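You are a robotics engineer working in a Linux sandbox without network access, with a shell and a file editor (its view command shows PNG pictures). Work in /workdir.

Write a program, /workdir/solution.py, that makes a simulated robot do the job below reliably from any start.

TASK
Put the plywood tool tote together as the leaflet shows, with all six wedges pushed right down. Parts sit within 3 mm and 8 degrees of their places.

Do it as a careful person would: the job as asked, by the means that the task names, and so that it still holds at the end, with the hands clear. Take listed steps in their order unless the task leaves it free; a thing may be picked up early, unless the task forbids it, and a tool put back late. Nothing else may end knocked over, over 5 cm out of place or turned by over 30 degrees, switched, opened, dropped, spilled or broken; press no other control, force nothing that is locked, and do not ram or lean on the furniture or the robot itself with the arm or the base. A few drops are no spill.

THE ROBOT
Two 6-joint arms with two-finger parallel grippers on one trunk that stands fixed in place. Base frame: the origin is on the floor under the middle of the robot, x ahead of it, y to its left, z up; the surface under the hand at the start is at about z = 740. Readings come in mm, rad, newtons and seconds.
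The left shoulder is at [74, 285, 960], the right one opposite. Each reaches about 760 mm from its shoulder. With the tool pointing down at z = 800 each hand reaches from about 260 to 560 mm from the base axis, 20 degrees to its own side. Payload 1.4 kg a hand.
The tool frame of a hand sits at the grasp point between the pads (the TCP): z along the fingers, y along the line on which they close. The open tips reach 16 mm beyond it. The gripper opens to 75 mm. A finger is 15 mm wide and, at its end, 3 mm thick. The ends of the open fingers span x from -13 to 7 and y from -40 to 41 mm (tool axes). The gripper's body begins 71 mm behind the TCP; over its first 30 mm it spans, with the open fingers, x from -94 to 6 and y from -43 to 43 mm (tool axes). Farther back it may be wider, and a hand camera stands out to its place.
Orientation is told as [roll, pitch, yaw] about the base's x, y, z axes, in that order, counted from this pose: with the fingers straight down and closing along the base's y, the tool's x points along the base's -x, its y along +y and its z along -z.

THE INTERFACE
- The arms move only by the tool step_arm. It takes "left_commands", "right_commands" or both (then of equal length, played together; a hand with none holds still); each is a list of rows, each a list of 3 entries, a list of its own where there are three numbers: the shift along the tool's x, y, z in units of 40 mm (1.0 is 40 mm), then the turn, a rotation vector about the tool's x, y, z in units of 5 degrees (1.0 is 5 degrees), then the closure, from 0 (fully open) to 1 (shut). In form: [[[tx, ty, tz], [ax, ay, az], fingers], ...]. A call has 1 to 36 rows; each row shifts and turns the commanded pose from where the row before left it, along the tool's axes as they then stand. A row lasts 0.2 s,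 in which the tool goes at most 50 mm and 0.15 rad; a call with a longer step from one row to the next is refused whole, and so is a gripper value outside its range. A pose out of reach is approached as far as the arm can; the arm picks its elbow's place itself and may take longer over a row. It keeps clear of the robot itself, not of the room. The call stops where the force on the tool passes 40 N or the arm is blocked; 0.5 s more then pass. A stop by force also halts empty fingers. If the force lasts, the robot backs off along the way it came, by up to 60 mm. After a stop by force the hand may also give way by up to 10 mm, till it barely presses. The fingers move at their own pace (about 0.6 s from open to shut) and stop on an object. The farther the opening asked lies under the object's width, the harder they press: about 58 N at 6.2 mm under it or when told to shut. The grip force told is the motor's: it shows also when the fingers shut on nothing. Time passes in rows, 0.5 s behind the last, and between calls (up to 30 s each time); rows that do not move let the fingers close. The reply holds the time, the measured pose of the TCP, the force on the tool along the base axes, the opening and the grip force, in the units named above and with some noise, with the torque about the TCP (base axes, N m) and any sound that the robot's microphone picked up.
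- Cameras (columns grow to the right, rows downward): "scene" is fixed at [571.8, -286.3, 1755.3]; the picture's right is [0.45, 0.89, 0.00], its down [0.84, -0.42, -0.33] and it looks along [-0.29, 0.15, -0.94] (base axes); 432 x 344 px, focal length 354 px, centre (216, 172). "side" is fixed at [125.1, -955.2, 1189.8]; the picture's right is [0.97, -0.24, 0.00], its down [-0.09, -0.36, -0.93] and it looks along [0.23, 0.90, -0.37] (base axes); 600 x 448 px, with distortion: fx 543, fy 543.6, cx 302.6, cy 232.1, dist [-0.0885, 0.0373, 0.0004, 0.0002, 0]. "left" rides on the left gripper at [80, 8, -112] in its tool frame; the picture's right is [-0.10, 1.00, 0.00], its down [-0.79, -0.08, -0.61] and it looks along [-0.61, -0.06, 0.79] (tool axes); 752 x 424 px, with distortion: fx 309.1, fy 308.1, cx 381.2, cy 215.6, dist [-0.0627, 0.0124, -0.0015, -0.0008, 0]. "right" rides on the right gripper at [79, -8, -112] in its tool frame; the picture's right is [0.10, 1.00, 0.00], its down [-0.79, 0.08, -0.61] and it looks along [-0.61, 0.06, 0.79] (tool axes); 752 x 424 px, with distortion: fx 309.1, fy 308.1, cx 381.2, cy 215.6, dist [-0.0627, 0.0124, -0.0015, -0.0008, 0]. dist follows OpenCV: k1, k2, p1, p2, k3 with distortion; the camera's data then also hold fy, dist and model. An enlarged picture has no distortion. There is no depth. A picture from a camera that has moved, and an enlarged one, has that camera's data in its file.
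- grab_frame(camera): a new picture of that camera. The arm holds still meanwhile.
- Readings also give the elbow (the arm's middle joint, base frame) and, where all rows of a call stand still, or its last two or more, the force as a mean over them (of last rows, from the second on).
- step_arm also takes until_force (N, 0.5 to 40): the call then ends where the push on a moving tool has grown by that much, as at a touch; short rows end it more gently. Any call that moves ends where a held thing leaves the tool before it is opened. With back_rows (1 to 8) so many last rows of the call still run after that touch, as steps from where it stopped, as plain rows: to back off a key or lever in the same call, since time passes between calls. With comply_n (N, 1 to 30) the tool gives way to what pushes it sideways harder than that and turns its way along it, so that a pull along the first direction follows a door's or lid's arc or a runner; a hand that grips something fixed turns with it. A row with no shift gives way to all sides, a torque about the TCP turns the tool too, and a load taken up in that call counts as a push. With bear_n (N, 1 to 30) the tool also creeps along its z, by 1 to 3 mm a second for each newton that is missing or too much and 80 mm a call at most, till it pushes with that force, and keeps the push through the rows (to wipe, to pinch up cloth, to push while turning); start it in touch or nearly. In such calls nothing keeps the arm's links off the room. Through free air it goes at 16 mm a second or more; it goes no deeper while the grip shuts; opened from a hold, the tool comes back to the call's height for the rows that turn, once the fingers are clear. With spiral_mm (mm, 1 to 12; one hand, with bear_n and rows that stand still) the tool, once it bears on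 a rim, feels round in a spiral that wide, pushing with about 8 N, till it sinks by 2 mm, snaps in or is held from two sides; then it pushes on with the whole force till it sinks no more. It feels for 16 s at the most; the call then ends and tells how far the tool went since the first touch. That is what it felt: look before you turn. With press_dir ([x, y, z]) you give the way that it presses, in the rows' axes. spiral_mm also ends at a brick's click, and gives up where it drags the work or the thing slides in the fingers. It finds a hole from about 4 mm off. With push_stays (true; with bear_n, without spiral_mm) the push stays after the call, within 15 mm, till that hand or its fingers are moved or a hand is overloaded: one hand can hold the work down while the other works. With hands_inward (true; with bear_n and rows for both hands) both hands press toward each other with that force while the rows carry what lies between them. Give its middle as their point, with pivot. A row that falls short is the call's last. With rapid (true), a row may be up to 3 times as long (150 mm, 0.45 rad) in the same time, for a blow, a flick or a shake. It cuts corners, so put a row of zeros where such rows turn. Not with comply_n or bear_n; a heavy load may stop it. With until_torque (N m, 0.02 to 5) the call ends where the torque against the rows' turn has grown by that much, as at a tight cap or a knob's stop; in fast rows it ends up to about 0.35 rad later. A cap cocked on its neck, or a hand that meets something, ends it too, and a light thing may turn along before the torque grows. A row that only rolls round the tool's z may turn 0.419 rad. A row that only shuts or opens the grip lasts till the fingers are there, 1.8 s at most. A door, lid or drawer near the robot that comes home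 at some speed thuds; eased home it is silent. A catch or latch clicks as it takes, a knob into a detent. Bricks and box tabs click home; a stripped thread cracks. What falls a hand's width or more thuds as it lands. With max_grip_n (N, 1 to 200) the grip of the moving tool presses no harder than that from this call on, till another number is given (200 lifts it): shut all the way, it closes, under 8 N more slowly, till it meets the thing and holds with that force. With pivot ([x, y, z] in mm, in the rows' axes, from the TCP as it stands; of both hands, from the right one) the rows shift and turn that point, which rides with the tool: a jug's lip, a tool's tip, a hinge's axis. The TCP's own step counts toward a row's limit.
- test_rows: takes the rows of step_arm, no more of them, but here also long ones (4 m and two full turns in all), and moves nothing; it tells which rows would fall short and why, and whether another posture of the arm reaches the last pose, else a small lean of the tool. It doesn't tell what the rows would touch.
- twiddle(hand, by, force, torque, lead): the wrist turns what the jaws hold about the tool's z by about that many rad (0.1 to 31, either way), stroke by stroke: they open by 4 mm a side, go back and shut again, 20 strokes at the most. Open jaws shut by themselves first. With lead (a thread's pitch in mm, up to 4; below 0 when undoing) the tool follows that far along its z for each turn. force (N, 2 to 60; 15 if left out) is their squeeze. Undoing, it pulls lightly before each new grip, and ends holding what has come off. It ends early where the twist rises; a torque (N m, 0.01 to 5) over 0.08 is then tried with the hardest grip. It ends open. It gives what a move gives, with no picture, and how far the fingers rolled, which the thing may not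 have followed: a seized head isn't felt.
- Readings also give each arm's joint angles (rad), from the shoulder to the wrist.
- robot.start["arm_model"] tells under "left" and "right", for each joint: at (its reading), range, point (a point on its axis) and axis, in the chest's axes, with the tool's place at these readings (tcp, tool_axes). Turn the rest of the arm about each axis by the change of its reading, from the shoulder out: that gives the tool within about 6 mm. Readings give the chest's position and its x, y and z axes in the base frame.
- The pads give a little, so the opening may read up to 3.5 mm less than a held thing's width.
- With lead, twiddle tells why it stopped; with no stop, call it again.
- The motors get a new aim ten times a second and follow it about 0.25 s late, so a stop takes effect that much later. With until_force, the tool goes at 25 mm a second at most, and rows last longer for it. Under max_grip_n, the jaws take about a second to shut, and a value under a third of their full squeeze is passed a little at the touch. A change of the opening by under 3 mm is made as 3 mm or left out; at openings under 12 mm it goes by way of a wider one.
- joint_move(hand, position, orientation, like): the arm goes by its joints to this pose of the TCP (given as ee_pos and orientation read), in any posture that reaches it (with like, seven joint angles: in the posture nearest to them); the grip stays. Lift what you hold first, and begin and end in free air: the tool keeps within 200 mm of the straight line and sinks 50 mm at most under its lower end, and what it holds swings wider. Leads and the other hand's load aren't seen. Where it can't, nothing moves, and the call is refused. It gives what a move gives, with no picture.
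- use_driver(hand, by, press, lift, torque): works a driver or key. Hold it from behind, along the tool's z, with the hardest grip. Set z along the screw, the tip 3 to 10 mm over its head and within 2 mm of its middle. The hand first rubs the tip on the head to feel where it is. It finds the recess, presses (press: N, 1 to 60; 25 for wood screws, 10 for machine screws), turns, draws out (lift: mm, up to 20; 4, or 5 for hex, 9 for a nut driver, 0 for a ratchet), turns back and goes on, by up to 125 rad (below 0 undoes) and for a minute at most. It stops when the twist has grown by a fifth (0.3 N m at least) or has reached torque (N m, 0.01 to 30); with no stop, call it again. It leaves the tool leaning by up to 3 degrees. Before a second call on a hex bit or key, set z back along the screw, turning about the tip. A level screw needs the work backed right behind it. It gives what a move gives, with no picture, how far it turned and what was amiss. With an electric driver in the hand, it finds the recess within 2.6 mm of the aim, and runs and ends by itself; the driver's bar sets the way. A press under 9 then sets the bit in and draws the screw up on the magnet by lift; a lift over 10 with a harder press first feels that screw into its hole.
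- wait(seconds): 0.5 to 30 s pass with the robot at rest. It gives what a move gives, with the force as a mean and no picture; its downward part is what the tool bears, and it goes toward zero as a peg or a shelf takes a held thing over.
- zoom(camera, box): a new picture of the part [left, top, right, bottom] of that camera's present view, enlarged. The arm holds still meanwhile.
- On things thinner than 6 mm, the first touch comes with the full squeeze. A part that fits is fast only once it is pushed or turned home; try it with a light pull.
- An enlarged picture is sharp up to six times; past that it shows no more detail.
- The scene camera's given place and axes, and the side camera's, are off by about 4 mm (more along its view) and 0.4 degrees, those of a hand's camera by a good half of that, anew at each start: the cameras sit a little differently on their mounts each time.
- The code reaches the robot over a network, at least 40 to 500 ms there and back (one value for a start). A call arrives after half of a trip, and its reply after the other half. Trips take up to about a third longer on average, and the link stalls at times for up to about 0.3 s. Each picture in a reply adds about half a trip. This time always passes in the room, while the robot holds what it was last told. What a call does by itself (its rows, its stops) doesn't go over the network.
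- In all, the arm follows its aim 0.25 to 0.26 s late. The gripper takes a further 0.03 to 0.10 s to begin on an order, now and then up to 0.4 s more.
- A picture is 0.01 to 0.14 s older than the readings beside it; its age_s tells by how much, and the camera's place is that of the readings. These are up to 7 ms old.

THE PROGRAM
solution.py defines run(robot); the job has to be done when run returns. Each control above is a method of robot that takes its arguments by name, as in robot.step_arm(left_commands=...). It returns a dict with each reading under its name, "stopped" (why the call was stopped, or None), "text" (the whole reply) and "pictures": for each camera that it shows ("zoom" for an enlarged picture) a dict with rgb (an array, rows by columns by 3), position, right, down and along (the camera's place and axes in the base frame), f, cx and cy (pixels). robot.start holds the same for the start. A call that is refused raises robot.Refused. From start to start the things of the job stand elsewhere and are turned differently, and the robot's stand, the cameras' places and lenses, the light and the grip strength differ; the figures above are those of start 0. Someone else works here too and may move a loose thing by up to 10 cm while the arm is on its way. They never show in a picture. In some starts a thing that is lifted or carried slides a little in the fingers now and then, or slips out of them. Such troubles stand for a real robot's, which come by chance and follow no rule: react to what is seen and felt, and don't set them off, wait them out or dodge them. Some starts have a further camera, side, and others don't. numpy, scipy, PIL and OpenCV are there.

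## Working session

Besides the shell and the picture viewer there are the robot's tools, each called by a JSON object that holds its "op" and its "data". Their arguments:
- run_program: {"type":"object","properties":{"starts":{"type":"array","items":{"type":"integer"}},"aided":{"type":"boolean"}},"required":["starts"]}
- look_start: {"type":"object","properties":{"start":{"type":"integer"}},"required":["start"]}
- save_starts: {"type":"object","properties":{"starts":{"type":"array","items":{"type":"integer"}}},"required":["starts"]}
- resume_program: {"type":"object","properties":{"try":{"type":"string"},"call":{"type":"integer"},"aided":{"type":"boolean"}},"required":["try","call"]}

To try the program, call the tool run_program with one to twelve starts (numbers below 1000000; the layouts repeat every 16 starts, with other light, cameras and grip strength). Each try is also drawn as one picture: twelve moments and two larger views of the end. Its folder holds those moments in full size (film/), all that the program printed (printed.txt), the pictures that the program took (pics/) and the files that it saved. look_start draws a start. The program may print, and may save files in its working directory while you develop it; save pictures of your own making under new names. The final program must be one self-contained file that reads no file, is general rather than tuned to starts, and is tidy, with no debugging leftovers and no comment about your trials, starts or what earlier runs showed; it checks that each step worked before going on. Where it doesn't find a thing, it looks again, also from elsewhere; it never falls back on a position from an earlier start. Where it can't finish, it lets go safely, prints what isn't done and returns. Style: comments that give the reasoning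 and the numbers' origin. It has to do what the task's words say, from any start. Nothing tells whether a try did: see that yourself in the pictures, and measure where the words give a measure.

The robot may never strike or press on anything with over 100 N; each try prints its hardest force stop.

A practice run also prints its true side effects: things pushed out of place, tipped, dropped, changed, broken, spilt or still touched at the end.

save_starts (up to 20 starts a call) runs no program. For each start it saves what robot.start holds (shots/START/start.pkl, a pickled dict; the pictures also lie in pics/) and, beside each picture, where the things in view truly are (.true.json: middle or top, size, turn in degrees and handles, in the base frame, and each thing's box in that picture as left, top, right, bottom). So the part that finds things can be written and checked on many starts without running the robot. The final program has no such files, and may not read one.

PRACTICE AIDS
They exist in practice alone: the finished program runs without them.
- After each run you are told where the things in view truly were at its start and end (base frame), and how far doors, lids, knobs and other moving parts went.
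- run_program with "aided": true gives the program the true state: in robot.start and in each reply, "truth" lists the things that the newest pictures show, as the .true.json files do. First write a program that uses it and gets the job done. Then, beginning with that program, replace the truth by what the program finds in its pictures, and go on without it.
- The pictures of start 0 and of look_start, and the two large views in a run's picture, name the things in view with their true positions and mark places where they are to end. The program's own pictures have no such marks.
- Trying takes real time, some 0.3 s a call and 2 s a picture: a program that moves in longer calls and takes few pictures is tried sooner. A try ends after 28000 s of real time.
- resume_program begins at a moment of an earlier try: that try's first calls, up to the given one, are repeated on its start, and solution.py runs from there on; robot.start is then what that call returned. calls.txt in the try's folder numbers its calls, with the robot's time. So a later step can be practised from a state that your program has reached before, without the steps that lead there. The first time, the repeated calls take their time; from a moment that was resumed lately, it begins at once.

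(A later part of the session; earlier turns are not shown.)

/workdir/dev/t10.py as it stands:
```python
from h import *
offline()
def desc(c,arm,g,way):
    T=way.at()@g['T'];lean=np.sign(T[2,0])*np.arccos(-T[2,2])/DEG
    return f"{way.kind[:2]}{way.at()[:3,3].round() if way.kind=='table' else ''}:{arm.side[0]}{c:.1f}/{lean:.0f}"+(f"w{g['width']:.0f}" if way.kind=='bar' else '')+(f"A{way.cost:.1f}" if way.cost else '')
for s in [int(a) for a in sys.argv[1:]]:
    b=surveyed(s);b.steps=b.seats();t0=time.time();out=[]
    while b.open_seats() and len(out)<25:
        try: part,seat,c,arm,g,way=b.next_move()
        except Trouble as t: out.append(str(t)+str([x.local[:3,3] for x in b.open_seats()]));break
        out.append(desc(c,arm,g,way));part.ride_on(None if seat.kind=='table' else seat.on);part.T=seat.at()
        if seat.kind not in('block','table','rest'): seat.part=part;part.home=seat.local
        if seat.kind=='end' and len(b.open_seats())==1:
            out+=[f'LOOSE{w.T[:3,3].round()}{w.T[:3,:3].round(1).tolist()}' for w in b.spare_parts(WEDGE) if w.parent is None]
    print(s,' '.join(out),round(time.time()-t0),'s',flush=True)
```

```bash
cd /workdir; cat src/c_fit.py src/d_kin.py
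```

```text
# ---------------------------------------------------------------------------
# Fitting the models' edges to pictures
# ---------------------------------------------------------------------------

class Picture:
    """A picture and the body of the camera that took it; without rgb, one that is only thought of."""

    def __init__(self, data, camera):
        self.camera, self.rgb = camera, data.get("rgb")
        self.f = np.array([data["f"], data.get("fy") or data["f"]], float)
        # The given centre counts from the picture's corner, arrays from the first pixel's middle.
        self.centre = np.array([data["cx"], data["cy"]], float) - 0.5
        self.dist = np.array(data["dist"], float) if data.get("dist") is not None else np.zeros(5)
        self.size = np.array(data["size"] if self.rgb is None else self.rgb.shape[1::-1])
        if self.rgb is not None:
            # Logarithms make an edge in shadow as strong as one in the light. Shadows
            # hardly change the two colour ratios, so these count for more.
            r, g, b = cv2.split(np.log(cv2.GaussianBlur(self.rgb.astype(np.float32), (0, 0), 0.7) + 25))
            self.tones = cv2.merge([(r + g + b) / 3, 1.2 * (r - b), 1.2 * (r - g)])

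    def project(self, points):
        """Pixels and depths of points of the base frame."""
        local = apply(inv(self.camera.T), points)
        depth = local[..., 2]
        xy = np.clip(local[..., :2] / np.maximum(depth, 1.0)[..., None], -2, 2)
        x, y = xy[..., 0], xy[..., 1]
        k1, k2, p1, p2, k3 = self.dist
        r2 = x * x + y * y
        radial = 1 + r2 * (k1 + r2 * (k2 + r2 * k3))
        bent = np.stack([x * radial + 2 * p1 * x * y + p2 * (r2 + 2 * x * x),
                         y * radial + p1 * (r2 + 2 * y * y) + 2 * p2 * x * y], -1)
        return bent * self.f + self.centre, depth

    def within(self, pixels, depth, border=2):
        return (depth > 25) & (pixels > border).all(-1) & (pixels < self.size - 1 - border).all(-1)

    def rays(self, pixels):
        """Directions, in the base frame, of pixels (n, 2)."""
        K = np.array([[self.f[0], 0, self.centre[0]], [0, self.f[1], self.centre[1]], [0, 0, 1]])
        xy = cv2.undistortPoints(np.asarray(pixels, float).reshape(-1, 1, 2), K, self.dist)[:, 0]
        return np.c_[xy, np.ones(len(xy))] @ self.camera.T[:3, :3].T

    def sample(self, image, pixels):
        pixels = pixels.astype(np.float32)
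        return cv2.remap(image, pixels[..., 0], pixels[..., 1], cv2.INTER_LINEAR, borderMode=cv2.BORDER_REPLICATE)


def lens_of(data):
    return {**{key: data.get(key) for key in ("f", "fy", "cx", "cy", "dist")}, "size": data["rgb"].shape[1::-1]}


def unhidden(eye, points, bodies):
    """Which points none of the bodies hides from the eye."""
    seen = np.ones(len(points), bool)
    rays = points - eye
    lengths = norm(rays, axis=1)
    for body in bodies:
        T = body.T
        middle = apply(T, body.shape.middle) - eye
        nearest = rays * (np.clip(rays @ middle / lengths ** 2, 0, 1))[:, None]
        near = seen & (norm(nearest - middle, axis=1) < body.shape.radius + body.margin + 1)
        if near.any():
            back = inv(T)
            seen[near] = ~body.shape.hides(apply(back, eye), apply(back, points[near]), body.margin)
    return seen


def loose(shift, degrees, axes=None, pivot=(0, 0, 0)):
    """How far a pose may be off (one sigma), as columns of twists. The numbers
    hold along and about the given axes; the turns go round pivot, which is
    told from the body's origin in base axes."""
    axes = np.eye(3) if axes is None else axes[:3, :3]
    shift, turn = np.broadcast_to(shift, 3), np.broadcast_to(degrees, 3) * DEG
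    columns = [np.r_[axes[:, i] * shift[i], 0, 0, 0] for i in range(3) if shift[i]]
    columns += [turn[i] * np.r_[cross(np.asarray(pivot, float), axes[:, i]), axes[:, i]] for i in range(3) if turn[i]]
    return np.array(columns).T


def on_table(shift, degrees):
    return loose((shift, shift, 0), (0, 0, degrees))


class Fit:
    """Moves the free bodies (a dict of body: twists from loose()) till the edges
    of the shown bodies lie on edges in the pictures. Ply layers and shadows give
    false edges, so each model point keeps several candidates, and many poses
    are tried before the best few are polished."""

    PEAKS = 6           # candidate edges kept for a model point
    CLUTTER = 0.25      # strength that explains a point no better than chance
    WEIGHT = 0.25       # neighbouring points share their errors, so each counts a quarter

    def __init__(self, pictures, shown, hiding, free, tries=3):
        self.pictures, self.shown, self.hiding = pictures, shown, hiding
        self.free = sorted(free, key=lambda b: sum(b.rides_on(other) for other in free))
        self.basis = [free[b] for b in self.free]
        self.before = [(b.local, b.T[:3, :3]) for b in self.free]
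        ends = np.cumsum([0] + [b.shape[1] for b in self.basis])
        self.spans = [slice(a, b) for a, b in zip(ends, ends[1:])]
        self.size = ends[-1]
        self.random = np.random.default_rng(0)
        if tries:
            self._solve(tries)

    def undo(self):
        for body, (local, _) in zip(self.free, self.before):
            body.local = local

    def _place(self, z):
        self.undo()
        for body, basis, span in zip(self.free, self.basis, self.spans):
            body.T = twisted(body.T, basis @ z[span])

    def _points(self, picture):
        """Visible edge points: pixels, normals, lengths, errors (px, half of one being noise), derivatives, owners, places."""
        camera = picture.camera.T
        eye = camera[:3, 3]
        rows, owners = [], []
        for k, body in enumerate(self.shown):
            T, e = body.T, body.shape.edge
            to_eye = apply(inv(T), eye) - e[:, :3]
            n1, n2 = e[:, 6:9], e[:, 9:12]
            f1, f2 = (to_eye * n1).sum(1, keepdims=True), (to_eye * n2).sum(1, keepdims=True)
            # A rounded edge shows where the line of sight grazes it.
            grazing = np.abs(f2) * n1 + np.abs(f1) * n2
            inset = e[:, 13:] * (grazing / norm(grazing, axis=1, keepdims=True) - n1 - n2)
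            facing = np.maximum(f1, f2)[:, 0] > 0.03 * norm(to_eye, axis=1)
            # Real edges are some 0.2 mm vague; where a rounded one parts two faces in view, the light decides its place.
            vague = 0.2 + 0.4 * e[:, 13:] * (np.minimum(f1, f2) > 0)
            row = [apply(T, e[:, :3] + inset), e[:, 3:6] @ T[:3, :3].T * e[:, 12:13], apply(T, e[:, :3]), vague]
            rows.append(np.hstack(row)[facing])
            owners.append(np.full(facing.sum(), k))
        rows, owners = np.vstack(rows), np.concatenate(owners)
        pixels, depth = picture.project(rows[:, :3])
        span = picture.project(rows[:, :3] + rows[:, 3:6] / 2)[0] - picture.project(rows[:, :3] - rows[:, 3:6] / 2)[0]
        keep = picture.within(pixels, depth) & (norm(span, axis=1) > 1.0)
        keep[keep] = unhidden(eye, rows[keep, 6:9], self.hiding)
        points, owners, pixels, depth, span = rows[keep, :3], owners[keep], pixels[keep], depth[keep], span[keep]
        normal = span[:, ::-1] * (-1, 1) / norm(span, axis=1)[:, None]
        slope = np.stack([((picture.project(points + 0.1 * a)[0] - pixels) * normal).sum(1) * 10 for a in (X, Y, Z)], 1)
        J = np.zeros((len(points), self.size))
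        for body, basis, columns in zip(self.free, self.basis, self.spans):
            sign = np.array([b.rides_on(body) for b in self.shown], float)[owners] - picture.camera.rides_on(body)
            J[:, columns] = sign[:, None] * np.hstack([slope, cross(points - body.T[:3, 3], slope)]) @ basis
        return pixels, normal, span, np.hypot(0.5, rows[keep, 9] * picture.f[0] / depth), J, owners, points

    def _peaks(self, picture, pixels, normal, span, reach):
        """The strongest edges across each model point: offsets in pixels and strengths from 0 to 1."""
        most = int(min(max(reach.max(), self.PEAKS), 120)) + 2
        offsets = np.arange(-most - 1, most + 2)
        line = pixels[:, None] + offsets[None, :, None] * normal[:, None]
        profile = sum(picture.sample(picture.tones, line + t * span[:, None]) for t in (-0.32, -0.16, 0, 0.16, 0.32)) / 5
        step = norm(profile[:, 2:] - profile[:, :-2], axis=2)
        left, here, right = step[:, :-2], step[:, 1:-1], step[:, 2:]
        offsets = offsets[2:-2]
        peak = (here > left) & (here >= right) & (np.abs(offsets) <= reach[:, None])
        strength = np.where(peak, here ** 2 / (here ** 2 + 0.07 ** 2), 0)
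        best = np.argsort(-strength * (1 - 0.3 * np.abs(offsets) / reach[:, None]), axis=1)[:, :self.PEAKS]
        place = offsets + 0.5 * (right - left) / np.maximum(2 * here - left - right, 1e-6)
        return np.take_along_axis(place, best, 1), np.take_along_axis(strength, best, 1)

    def _measure(self, z, spread):
        """Looks for edges round the pose z, as far as a covariance of z says they may be."""
        self._place(z)
        found = []
        for picture in self.pictures:
            pixels, normal, span, fine, J, owners, points = self._points(picture)
            if len(pixels):
                doubt = np.sqrt(((J @ spread) * J).sum(1))
                place, strength = self._peaks(picture, pixels, normal, span, 3 * doubt + 4 * fine + 1)
                found.append((place + (J @ z)[:, None], strength, J, fine, doubt, owners, points))
        if not found:
            return False
        self.place, self.strength, self.J, self.fine, self.doubt, self.owners, self.points = map(np.concatenate, zip(*found))
        return True

    def _match(self, zs, width, rows=slice(None)):
        miss = (self.place[rows][None] - (zs @ self.J[rows].T)[..., None]).astype(np.float32)
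        like = self.strength[rows].astype(np.float32) * np.exp(-0.5 * (miss / width[rows, None].astype(np.float32)) ** 2)
        return miss, like

    def _score(self, zs, width, rows=slice(None), stride=1):
        like = self._match(zs, width, rows)[1].max(2)
        return self.WEIGHT * stride * np.log1p(like / self.CLUTTER).sum(1) - 0.5 * (zs ** 2).sum(1)

    def _descend(self, zs, width, steps):
        for _ in range(steps):
            miss, like = self._match(zs, width)
            total = like.sum(2) + self.CLUTTER
            weight = self.WEIGHT * (1 - self.CLUTTER / total) / width ** 2
            pull = self.WEIGHT * (like * miss).sum(2) / total / width ** 2
            H = (self.J.T * weight[:, None]) @ self.J + np.eye(self.size)
            zs = zs + np.linalg.solve(H, (pull @ self.J - zs)[..., None])[..., 0]
        return zs, H

    def _search(self, z, spread, count, keep):
        """The best distinct poses near z, from count random ones."""
        zs = z + self.random.standard_normal((count, self.size)) @ np.linalg.cholesky(spread).T * 1.2
        zs[0] = z
        stride = max(1, len(self.J) // 250)
        scores = self._score(zs, np.hypot(self.fine, 0.35 * self.doubt), slice(None, None, stride), stride)
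        scores[0] = np.inf
        zs = zs[np.argsort(-scores)]
        for share, survivors in ((0.35, 24), (0.17, 16), (0.08, 10), (0.03, 8)):
            width = np.hypot(self.fine, share * self.doubt)
            zs = self._descend(zs[:survivors], width, 3)[0]
            zs = zs[np.argsort(-self._score(zs, width))]
            moved = zs @ self.J.T / width
            zs = zs[[k for k in range(len(zs)) if all(np.abs(moved[k] - m).mean() > 0.3 for m in moved[:k])]]
        return zs[:keep]

    def _solve(self, tries):
        self.z, self.spread = np.zeros(self.size), np.eye(self.size)
        self.score, self.support, self.hits = 0.0, np.zeros(0), np.zeros(0, int)
        if not self._measure(self.z, self.spread):
            return
        first = np.linalg.inv((self.J.T / np.hypot(2 * self.fine, 0.2 * self.doubt) ** 2) @ self.J * 8 / len(self.J)
                              + np.eye(self.size))
        results = []
        for z in self._search(self.z, self.spread, 400, tries):
            if self._measure(z, first):
                z = self._search(z, first, 60, 1)[0]
                if self._measure(z, 1e-6 * first):
                    zs, H = self._descend(z[None], self.fine, 4)
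                    like = self._match(zs, 1.5 * self.fine)[1][0].max(1)
                    results.append((self._score(zs, self.fine)[0], zs[0], np.linalg.inv(H[0]), like, self.owners))
        if results:
            self.score, self.z, self.spread, self.support, self.hits = max(results, key=lambda r: r[0])
        self._place(self.z)

    def foreseen(self):
        """The covariance that the pictures would give if half of the edges in view were found."""
        H = np.eye(self.size)
        for picture in self.pictures:
            fine, J = self._points(picture)[3:5]
            H += 0.5 * self.WEIGHT * (J.T / fine ** 2) @ J
        return np.linalg.inv(H)

    def doubt_between(self, body, other, points, spread):
        """Covariances (n, 3, 3) of the body's place against the other's, at each of the points."""
        J = np.zeros((len(points), self.size, 3))
        for free, basis, columns in zip(self.free, self.basis, self.spans):
            moves = basis[:3].T + cross(basis[3:].T[None], (points - free.T[:3, 3])[:, None])
            J[:, columns] = (body.rides_on(free) - other.rides_on(free)) * moves
        return J.transpose(0, 2, 1) @ spread @ J

    def seen(self, *bodies):
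        """How many of the bodies' edge points are in view, and the share of them that lie on an edge."""
        theirs = self.support[np.isin(self.hits, [k for k, body in enumerate(self.shown) if body in bodies])]
        return len(theirs), float((theirs > 0.25).mean()) if len(theirs) else 0.0

    def agrees(self, bodies, least, share):
        count, found = self.seen(*bodies)
        return count >= least and found >= share


# ---------------------------------------------------------------------------
# Kinematics. Lengths and ranges are those of robot.start["arm_model"]. The six
# angles are: swing about the upright, shoulder, elbow and wrist pitch, wrist
# yaw, and roll; with the last two the same way round for both arms.
# ---------------------------------------------------------------------------

SHOULDER_OUT, UPPER_ARM, WRIST_LINK = 20.0, 264.0, 74.0
FOREARM, FOREARM_BEND = np.hypot(245, 60), np.arctan2(60, 245)
WRIST_TO_TCP = np.array([44.0, 0.0, 166.3])     # tool axes
LOWEST = np.array([-148, -88, 2, -88, -88, -118]) * DEG
HIGHEST = np.array([148, 118, 175, 88, 88, 118]) * DEG


def forward(q, foot):
    """Tool poses, joint points and joint axes for angles q (..., 6); foot lies on the first axis."""
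    swing, shoulder, elbow, pitch, yaw, roll = np.moveaxis(np.asarray(q, float), -1, 0)[..., None]
    out = np.cos(swing) * X + np.sin(swing) * Y
    side = np.cos(swing) * Y - np.sin(swing) * X
    forearm = shoulder + elbow - FOREARM_BEND
    tilt = shoulder + elbow + pitch - np.pi / 2
    link, under = np.cos(tilt) * out - np.sin(tilt) * Z, -np.sin(tilt) * out - np.cos(tilt) * Z
    z, across = np.cos(yaw) * link + np.sin(yaw) * side, np.cos(yaw) * side - np.sin(yaw) * link
    x, y = np.cos(roll) * under + np.sin(roll) * across, np.cos(roll) * across - np.sin(roll) * under
    p1 = foot + SHOULDER_OUT * out
    p2 = p1 + UPPER_ARM * (np.sin(shoulder) * out + np.cos(shoulder) * Z)
    p3 = p2 + FOREARM * (np.sin(forearm) * out + np.cos(forearm) * Z)
    wrist = p3 + WRIST_LINK * link
    T = np.zeros(x.shape[:-1] + (4, 4))
    T[..., :3, :3] = np.stack([x, y, z], -1)
    T[..., :3, 3] = wrist + T[..., :3, :3] @ WRIST_TO_TCP
    T[..., 3, 3] = 1
    points = np.stack([foot + 0 * out, p1, p2, p3, wrist, wrist], -2)
    return T, points, np.stack([Z + 0 * out, side, side, side, -under, z], -2)


def inverse(T, foot):
    """The angles, elbow up, for tool poses (..., 4, 4); NaN where the arm is too short."""
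    x, y, z = (T[..., :3, i] for i in range(3))
    wrist = T[..., :3, 3] - T[..., :3, :3] @ WRIST_TO_TCP - foot
    swing = np.arctan2(wrist[..., 1], wrist[..., 0])
    out = np.cos(swing)[..., None] * X + np.sin(swing)[..., None] * Y
    side = cross(Z, out)
    yaw = np.arcsin(np.clip((z * side).sum(-1), -1, 1))
    roll = np.arctan2((x * side).sum(-1), (y * side).sum(-1))
    tilt = np.pi / 2 - np.arctan2((z * out).sum(-1), -z[..., 2])
    a = (wrist * out).sum(-1) - SHOULDER_OUT - WRIST_LINK * np.cos(tilt)
    b = wrist[..., 2] + WRIST_LINK * np.sin(tilt)
    fold = (a * a + b * b - UPPER_ARM ** 2 - FOREARM ** 2) / (2 * UPPER_ARM * FOREARM)
    fold = np.arccos(np.where(np.abs(fold) < 1, fold, np.nan))
    shoulder = np.arctan2(a, b) - np.arctan2(FOREARM * np.sin(fold), UPPER_ARM + FOREARM * np.cos(fold))
    elbow = fold + FOREARM_BEND
    return np.stack([swing, shoulder, elbow, tilt - shoulder - elbow + np.pi / 2, yaw, roll], -1)


def jacobian(q, foot):
    T, points, axes = forward(q, foot)
    return np.hstack([cross(axes, T[:3, 3] - points), axes]).T


def spare(q):
    """The least angle left to any joint's stop, or to a stretched elbow."""
    left = np.minimum(q - LOWEST, HIGHEST - q).min(-1)
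    return np.nan_to_num(np.minimum(left, (q[..., 2] - FOREARM_BEND) / 2 - 5 * DEG), nan=-1.0)
```

```bash
cd /workdir; cat src/e_arm.py; cd dev; (python t10.py 0 2 4 6 8 10 12 14 > ../tmp/plan_a.txt 2>&1 &) ; (python t10.py 1 3 5 7 9 11 13 15 > ../tmp/plan_b.txt 2>&1 &)
```

```text
# ---------------------------------------------------------------------------
# The robot's own shape, in tool axes, measured in pictures of it
# ---------------------------------------------------------------------------

FINGERTIP = 16.0        # beyond the TCP
# Sections of a finger: z, x of the flat side, x of the web's edge, inner and outer y.
FINGER_CUTS = np.array([(16, 5.1, -6.6, 0, 3.1), (-11, 5.5, -30.9, 1, 7.9), (-50, 6.4, -62.6, 3, 23.2)])


def finger_shape(sign):
    rings = [box(web, flat, sign * inner, sign * outer, z, z) for z, flat, web, inner, outer in FINGER_CUTS]
    base = box(-96, 7, sign * 3, sign * 24, -66, -50)
    shape = Shape([np.vstack(rings[:2]), np.vstack(rings[1:]), base], 3, least=4)
    # Only the long edges near the tip are sharp enough to be fitted.
    e = shape.edge
    shape.edge = e[(np.abs(e[:, 5]) > 0.3) & (e[:, 2] > np.where(e[:, 0] > 0, -50, -30))]
    return shape


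def finger_points():
    """Points on both faces of the finger on the +y side, 8 mm apart at most so that no ply slips between."""
    back = np.array([-16, -9, -2, 4, 11, 20, 30, 41, 48, 53, 63])
    webs = np.array([-7, -13, -19, -25, -32, -40, -50, -63, -78, -96, -96])
    points = []
    for z, web in zip(-back, webs):
        flat, inner, outer = (np.interp(-z, -FINGER_CUTS[:, 0], FINGER_CUTS[:, i]) for i in (1, 3, 4))
        points += [(x, y, z) for x in np.linspace(web, flat, int((flat - web) / 8) + 2) for y in (inner, outer)]
    return np.array(points)


FINGERS = [finger_shape(1), finger_shape(-1)]
FINGER_POINTS = finger_points()
PALM = Shape([box(-96, 8, -45, 45, -88, -63), box(-73, -15, -27, 27, -195, -88)])
STALK = Shape([box(-15, 72, -10, 10, -126, -116), box(71, 102, -19, 19, -137, -105)])
# Rails, motor, stalk and camera as balls: x, y, z, radius.
PALM_BALLS = np.array([(x, y, -76, 13) for x in np.linspace(-85, -4, 6) for y in np.linspace(-33, 33, 5)] +
                      [(-44, 0, z, 31) for z in (-105, -130, -155, -180)] + [(-84, 0, -95, 16)] +
                      [(x, 0, -121, 11) for x in (-5, 15, 35, 55)] + [(87, y, -121, 18) for y in (-8, 8)])


def hand_balls(opening, count):
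    """Centres (count, m, 3) and radii (m) of a hand's balls in tool axes; the fingers' are points."""
    finger = FINGER_POINTS + np.broadcast_to(opening, count)[:, None, None] * Y / 2
    centres = np.concatenate([finger, finger * (1, -1, 1), np.tile(PALM_BALLS[:, :3], (count, 1, 1))], 1)
    return centres, np.r_[np.zeros(2 * len(FINGER_POINTS)), PALM_BALLS[:, 3]]


# Upper arm, forearm and wrist, each with x along it from its first joint and y along that joint's axis.
LINKS = [Shape([box(-45, 305, -42, 42, -38, 38)]), Shape([box(0, 285, -38, 38, -35, 50)]),
         Shape([box(0, 107, -34, 34, -30, 97)])]
# The beam that carries the arms, with their two mounts and the post of the head.
TRUNK = Shape([box(-80, 165, -432, 432, -165, -110), box(-80, -10, -35, 35, -110, 600),
               box(10, 115, 245, 355, -110, 0), box(10, 115, -355, -245, -110, 0)])


# ---------------------------------------------------------------------------
# An arm: where its hand truly is, and how it is moved
# ---------------------------------------------------------------------------

STIFFNESS = np.array([80, 80, 80, 10, 10, 10.0])        # N m/rad, from pressing on the table
# Shaking the aim by a little more than each joint's friction lag keeps the joints
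# from sticking. The signs make neighbouring joints cancel at the TCP.
SHAKE = np.array([0.55, 1.5, -1.0, 1.2, -1.2, 1.1]) * DEG
LEAD = np.array([0.1, 0.2, 0.3, 0.1, 0.1, 0.1]) * DEG       # what a shaken joint still trails by as it goes
SHIFT_TURN = np.r_[1, 1, 1, DEG, DEG, DEG]
# The error between read and true pose: usual value and spread of each group of six
# numbers, from fitting the hand cameras' poses in many postures.
ERRORS = np.array([
    (np.r_[0, 0, 0, 0, -0.8, 0] * SHIFT_TURN, np.r_[5, 4, 2.5, 0.3, 0.4, 0.4] * SHIFT_TURN),    # the arm's foot
    (np.zeros(6), np.r_[0.5, 0.6, 0.8, 1.3, 2, 2.7] * DEG),                                     # joint zeros
    (np.r_[0.15, 0.04, 0.03, 0.4, 0.6, 0.35] * DEG, np.r_[0.1, 0.02, 0.02, 0.15, 0.25, 0.2] * DEG),     # give per N m
    (np.r_[0.14, 0, 0, 0.06, 0.04, 0.04] * DEG, np.r_[0.06, 0.01, 0.01, 0.03, 0.04, 0.04] * DEG),       # play
    (np.zeros(6), np.r_[0.7, 0.7, 1, 0.25, 0.25, 0.25] * SHIFT_TURN),                           # the hand on the wrist
    (np.zeros(6), np.r_[0.6, 0.6, 0.6, 0.13, 0.13, 0.13] * SHIFT_TURN)])                        # the rest, near here
HERE = slice(30, 36)


def holding_torques(q):
    """What the motors need to carry the arm (N m); the masses are estimates."""
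    T, points, axes = forward(q, np.zeros(3))
    places = np.stack([points[..., 1:3, :].mean(-2), points[..., 2:4, :].mean(-2), points[..., 4, :],
                       T[..., :3, :] @ (-44, 0, -105, 1)], -2)
    masses = np.array([1.2, 1.0, 0.5, 0.9]) * (np.array([1, 2, 3, 5]) >= np.arange(6)[:, None])
    moments = masses @ places - masses.sum(1)[:, None] * points
    return 9.81e-3 * (cross(moments, Z) * axes).sum(-1)


def link_frames(q, foot):
    """Frames of the three LINKS: (..., 3, 4, 4)."""
    _, points, axes = forward(q, foot)
    x = points[..., 2:5, :] - points[..., 1:4, :]
    x /= norm(x, axis=-1, keepdims=True)
    y = axes[..., 1:4, :]
    T = np.zeros(x.shape[:-1] + (4, 4))
    T[..., :3, :] = np.stack([x, y, cross(x, y), points[..., 1:4, :]], -1)
    T[..., 3, 3] = 1
    return T


def camera_pose(data):
    u, _, v = np.linalg.svd(np.array([data["right"], data["down"], data["along"]]).T)
    return pose(data["position"], u @ v)


def eased(count):
    """count steps from 0 to 1 that begin and end at half pace."""
    pace = np.ones(count)
    pace[[0, -1]] = 0.5
    return np.cumsum(pace) / pace.sum()


class Arm:
    def __init__(self, robot, side):
        start = robot.start
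        self.robot, self.side, self.other = robot, side, None
        self.sign = 1 if side == "left" else -1
        self.foot = np.array(start["chest position"]) + np.array(start["arm_model"][side]["point"][0]) * (1, 1, 0)
        self.error, self.doubt = ERRORS[:, 0].flatten(), np.diag(ERRORS[:, 1].flatten() ** 2)
        self.hand = Body(side + " hand", PALM, margin=2)
        self.camera = Body(side, None, inv(self.read_pose(start)) @ camera_pose(start["pictures"][side]), self.hand)
        self.fingers = [Body("finger", shape, parent=self.hand, margin=1) for shape in FINGERS]
        self.stalk = Body("stalk", STALK, parent=self.hand, margin=3)
        self.links = [Body("link", shape, margin=8) for shape in LINKS]
        self.bodies = [self.hand, self.stalk] + self.fingers + self.links
        self.q = self.aim = inverse(self.read_pose(start), self.foot)
        self.bias = np.zeros(6)     # what the aim has to lie beyond the angles wanted
        self.push = np.zeros(6)     # and what it lies farther still, to press on something
        self.opening, self.held, self.grasp = 75.0, None, None
        self.lie = None             # the held part's pose in the hand when that was last surely known
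        self.goal, self.tries = None, 0     # the seat that the held part is meant for, and how often that was tried
        self.way_out = None         # in a tight place, the pose to which the hand can go straight back
        self.failures = []          # poses at which a move has failed
        self.busy = False           # holding something down, or about to set a part in
        self.note(start)

    def read_pose(self, reply):
        R = Rotation.from_euler("xyz", reply[self.side + "_orientation"]).as_matrix()
        return pose(reply[self.side + "_ee_pos"], R @ TOOL_DOWN)

    def note(self, reply):
        """Takes in new readings. What pictures told about the error just here fades with the way gone."""
        q = inverse(self.read_pose(reply), self.foot)
        gone = np.abs(q - self.q).max()
        if gone > 0.15 * DEG:
            kept = 0.85 * np.exp(-gone / (25 * DEG))
            self.error[HERE] *= kept
            self.doubt[HERE] *= kept
            self.doubt[:, HERE] *= kept
            self.doubt[HERE, HERE] += (1 - kept ** 2) * np.diag(ERRORS[5, 1] ** 2)
        self.q, self.gap = q, reply[self.side + "_finger_gap"]
        for finger, sign in zip(self.fingers, (1, -1)):
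            finger.local = pose(Y * sign * self.gap / 2)
        self.show(q, self.aim - q)

    def show(self, q, strain=0):
        """Puts the arm's bodies where they are at these readings."""
        self.hand.T = self.true_pose(q, strain)
        for link, T in zip(self.links, link_frames(q + self.error[6:12], self.foot)):
            link.T = T

    def _model(self, q, strain):
        base, zeros, give, play, wrist, here = self.error.reshape(6, 6)
        torque = STIFFNESS * strain + holding_torques(q)
        slack = np.tanh(torque / (STIFFNESS * 0.25 * DEG))      # play is taken up within a quarter degree of strain
        q = q + zeros - give * torque - play * slack
        T = twisted(np.eye(4), base, self.foot) @ forward(q, self.foot)[0] @ pose(wrist[:3], rot(wrist[3:]))
        T[..., :3, :3] = rot(here[3:]) @ T[..., :3, :3]
        T[..., :3, 3] += here[:3]
        return T, q, torque, slack

    def true_pose(self, q, strain=0):
        return self._model(q, strain)[0]

    def _slopes(self):
        """How the hand's twist depends on the error's numbers."""
        T, q, torque, slack = self._model(self.q, self.aim - self.q)
        J = jacobian(q, self.foot)
        return np.hstack([loose(1, 1 / DEG, None, self.foot - T[:3, 3]), J, -J * torque, -J * slack,
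                          loose(1, 1 / DEG, T), np.eye(6)])

    def looseness(self):
        H = self._slopes()
        return np.linalg.cholesky(H @ self.doubt @ H.T)

    def learn(self, basis, z, spread):
        """A Kalman step: a fit has found the hand at basis @ z from where it was thought to be."""
        gain = self.doubt @ self._slopes().T @ np.linalg.inv(basis).T
        self.error = self.error + gain @ z
        self.doubt = self.doubt - gain @ (np.eye(6) - spread) @ gain.T
        self.show(self.q, self.aim - self.q)

    def reach(self, T, rounds=1):
        """The readings at which the hand truly is at the poses T; NaN where it is too far."""
        wanted = inverse(T, self.foot)
        q = wanted - self.error[6:12]
        for _ in range(rounds):
            q = q + wanted - inverse(self.true_pose(q, self.bias), self.foot)
        return q

    def angles(self, T):
        q = self.reach(T, 3)
        if not spare(q) > -3 * DEG:
            raise Trouble(f"the {self.side} hand can't reach {T[:3, 3].round()}")
        return q

    def run(self, path):
        """Plays aims, one a row. Returns why it was stopped, or None."""
        poses = [forward(self.aim, self.foot)[0]]
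        for a, b in zip([self.aim] + list(path), path):
            step = difference(forward(b, self.foot)[0], poses[-1])
            count = int(max(norm(step[:3]) / 45, norm(step[3:]) / 0.135)) + 1     # a tenth under a row's limits
            poses += list(forward(a + np.outer(np.arange(1, count + 1) / count, b - a), self.foot)[0])
        steps = [inv(a) @ b for a, b in zip(poses, poses[1:])]
        rows = [[(s[:3, 3] / 40).tolist(), (rotvec(s) / (5 * DEG)).tolist(), 1 - self.opening / 75] for s in steps]
        for first in range(0, len(rows), 36):
            reply = self.robot.step_arm(**{self.side + "_commands": rows[first:first + 36]})
            self.aim = inverse(poses[min(first + 36, len(rows))], self.foot)
            self.note(reply)
            self.other.note(reply)
            if reply["stopped"] or "out of reach" in reply["text"]:
                self.reset_aim(self.read_pose(reply))
                return reply["stopped"] or f"the {self.side} hand has fallen short of its aim"
        return None

    def reset_aim(self, T):
        """After a stop or a row that fell short the aim is unknown; a move by the joints to where the hand is sets it anew."""
        self.aim = inverse(T, self.foot)
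        try:
            orientation = Rotation.from_matrix(T[:3, :3] @ TOOL_DOWN).as_euler("xyz")
            self.note(self.robot.joint_move(hand=self.side, position=T[:3, 3].tolist(), orientation=orientation.tolist()))
        except self.robot.Refused:
            pass

    def follow(self, corners, room):
        """Moves by the joints through the corners. The arm trails by over a row and so cuts
        them; that is why it goes more slowly where room(angles) is scarce."""
        corners = np.array([self.q] + list(corners))
        fine = np.vstack([corners[:1]] + [np.linspace(a, b, 9)[1:] for a, b in zip(corners, corners[1:])])
        poses = forward(fine, self.foot)[0]
        steps = np.array([difference(b, a) for a, b in zip(poses, poses[1:])])
        rows = np.maximum(norm(steps[:, :3], axis=1) / 40, norm(steps[:, 3:], axis=1) / 0.125)
        rows = np.r_[0, np.cumsum(rows / np.clip(room((fine[1:] + fine[:-1]) / 2) / 30, 0.3, 1))]
        self.bias = self.bias * np.exp(-rows[-1] / 15)
        at = eased(int(rows[-1]) + 2) * rows[-1]
        path = np.stack([np.interp(at, rows, column) for column in fine.T], 1)
        return self.run([q + self.allowance(q) for q in path])

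    def allowance(self, q):
        """What the aim has to lie beyond the angles q for the soft joints to get there with their load."""
        if not self.held:
            return self.bias
        lever = forward(q, self.foot)[0][:3, :3] @ apply(self.held.local, self.held.shape.middle)
        return self.bias + self.yielding(q, WEIGHTS[self.held.shape] * Z, lever)

    def yielding(self, q, force, lever):
        """How far the joints give under a force that acts at lever from the TCP."""
        return jacobian(q, self.foot).T @ np.r_[force, cross(lever, force)] / 1000 / STIFFNESS

    def line(self, T, pace=20.0, shake=0.0, calm=0, force=np.zeros(3), point=None):
        """Moves straight to the true pose T at pace mm a row, shaking the aim by a share of SHAKE;
        calm more rows let the shaking die down there. It then presses at the point with force (N)."""
        start = self.hand.T
        way = difference(T, start)
        count = int(max(norm(way[:3]), 300 * norm(way[3:])) / pace) + 1
        path = [self.angles(twisted(start, way * share)) for share in eased(count)]
        path = np.array(path + path[-1:] * (calm + bool(shake)))
        push = self.yielding(path[-1], force, FINGERTIP * T[:3, 2] if point is None else point - T[:3, 3])
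        J = jacobian(path[-1], self.foot)
        # The soft wrist needs an aim far beyond the touch; at 120 mm or 20 degrees the robot calls it blocked.
        push /= max(1, norm(J[:3] @ push) / 85, norm(J[3:] @ push) / (14 * DEG))
        swings = np.r_[np.full(count, shake), np.linspace(shake, 0.2 * shake, calm), [0] * bool(shake)]
        swings *= (-1) ** np.arange(len(path))
        rising = np.minimum(np.arange(1, len(path) + 1) / min(max(count, 4), len(path)), 1)
        pushes, self.push = self.push + np.outer(rising, push - self.push), push
        lead = np.outer(np.arange(len(path)) < count, LEAD * np.tanh((path[-1] - self.q) / (0.4 * DEG)))
        return self.run(path + self.allowance(path[-1]) + np.outer(swings, SHAKE) + lead + pushes)

    def stir(self, axis, radius):
        """Takes the aim twice round a circle about the axis, as one feels for an opening."""
        rows = np.arange(1, 21)
        size = np.minimum(np.minimum(rows, rows[-1] - rows) / 3, 1)
        spoke = radius * unit(cross(axis, X + Z))       # neither an upright nor a level axis lies along this
        circle = [np.r_[rot(axis * row * np.pi / 4) @ spoke, 0, 0, 0] for row in rows]
        swings = np.linalg.solve(jacobian(self.q, self.foot), np.transpose(circle)).T + np.outer((-1) ** rows, SHAKE)
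        return self.run(self.aim + size[:, None] * swings)

    def settle(self, T, miss, tries=3):
        """Comes to rest at T, again and again till miss() is under 1."""
        for _ in range(tries):
            stopped = self.line(T, 10, 1.0, 6)
            if stopped:
                return stopped
            if miss() < 1:
                break
            if norm(self.hand.T[:3, 3] - T[:3, 3]) > 12:        # twice what friction and load explain
                return "the hand has met something"
            # What is left is part load and part chance, so only a share of it goes into the bias.
            self.bias = np.clip(self.bias + 0.7 * (self.angles(T) - self.q), -1.5 * DEG, 1.5 * DEG)
        return None

    def relax(self):
        """Takes the strain out, so that nothing springs when the fingers open."""
        self.push = np.zeros(6)
        return self.run([(self.aim + self.q) / 2, self.q + self.allowance(self.q)])

    def set_opening(self, opening):
        self.opening = opening
        return self.run([self.aim])

    def has_hold(self):
        return -3.8 < self.gap - self.grasp["width"] < 2        # the pads give by up to 3.5 mm

    def balls(self, q, opening, load=True):
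        """The arm at angles q (n, 6) as balls: centres (n, m, 3) and radii (m)."""
        T, q = self._model(np.atleast_2d(q), 0)[:2]
        local, radii = hand_balls(opening, len(q))
        if load and self.held:
            outline = apply(self.held.local, self.held.shape.outline)
            local = np.concatenate([local, np.tile(outline, (len(q), 1, 1))], 1)
            radii = np.r_[radii, np.zeros(len(outline))]
        _, joints, axes = forward(q, self.foot + self.error[:3])
        along = np.linspace(0.2, 1, 5)[:, None]
        links = [joints[:, None, 1] + (0.5 + along / 2) * (joints[:, None, 2] - joints[:, None, 1]),
                 joints[:, None, 2] + along * (joints[:, None, 3] - joints[:, None, 2]),
                 joints[:, None, 4] + 62 * axes[:, None, 4]]
        return np.concatenate([carried(T, local)] + links, 1), np.r_[radii, np.full(11, 45.0)]
```

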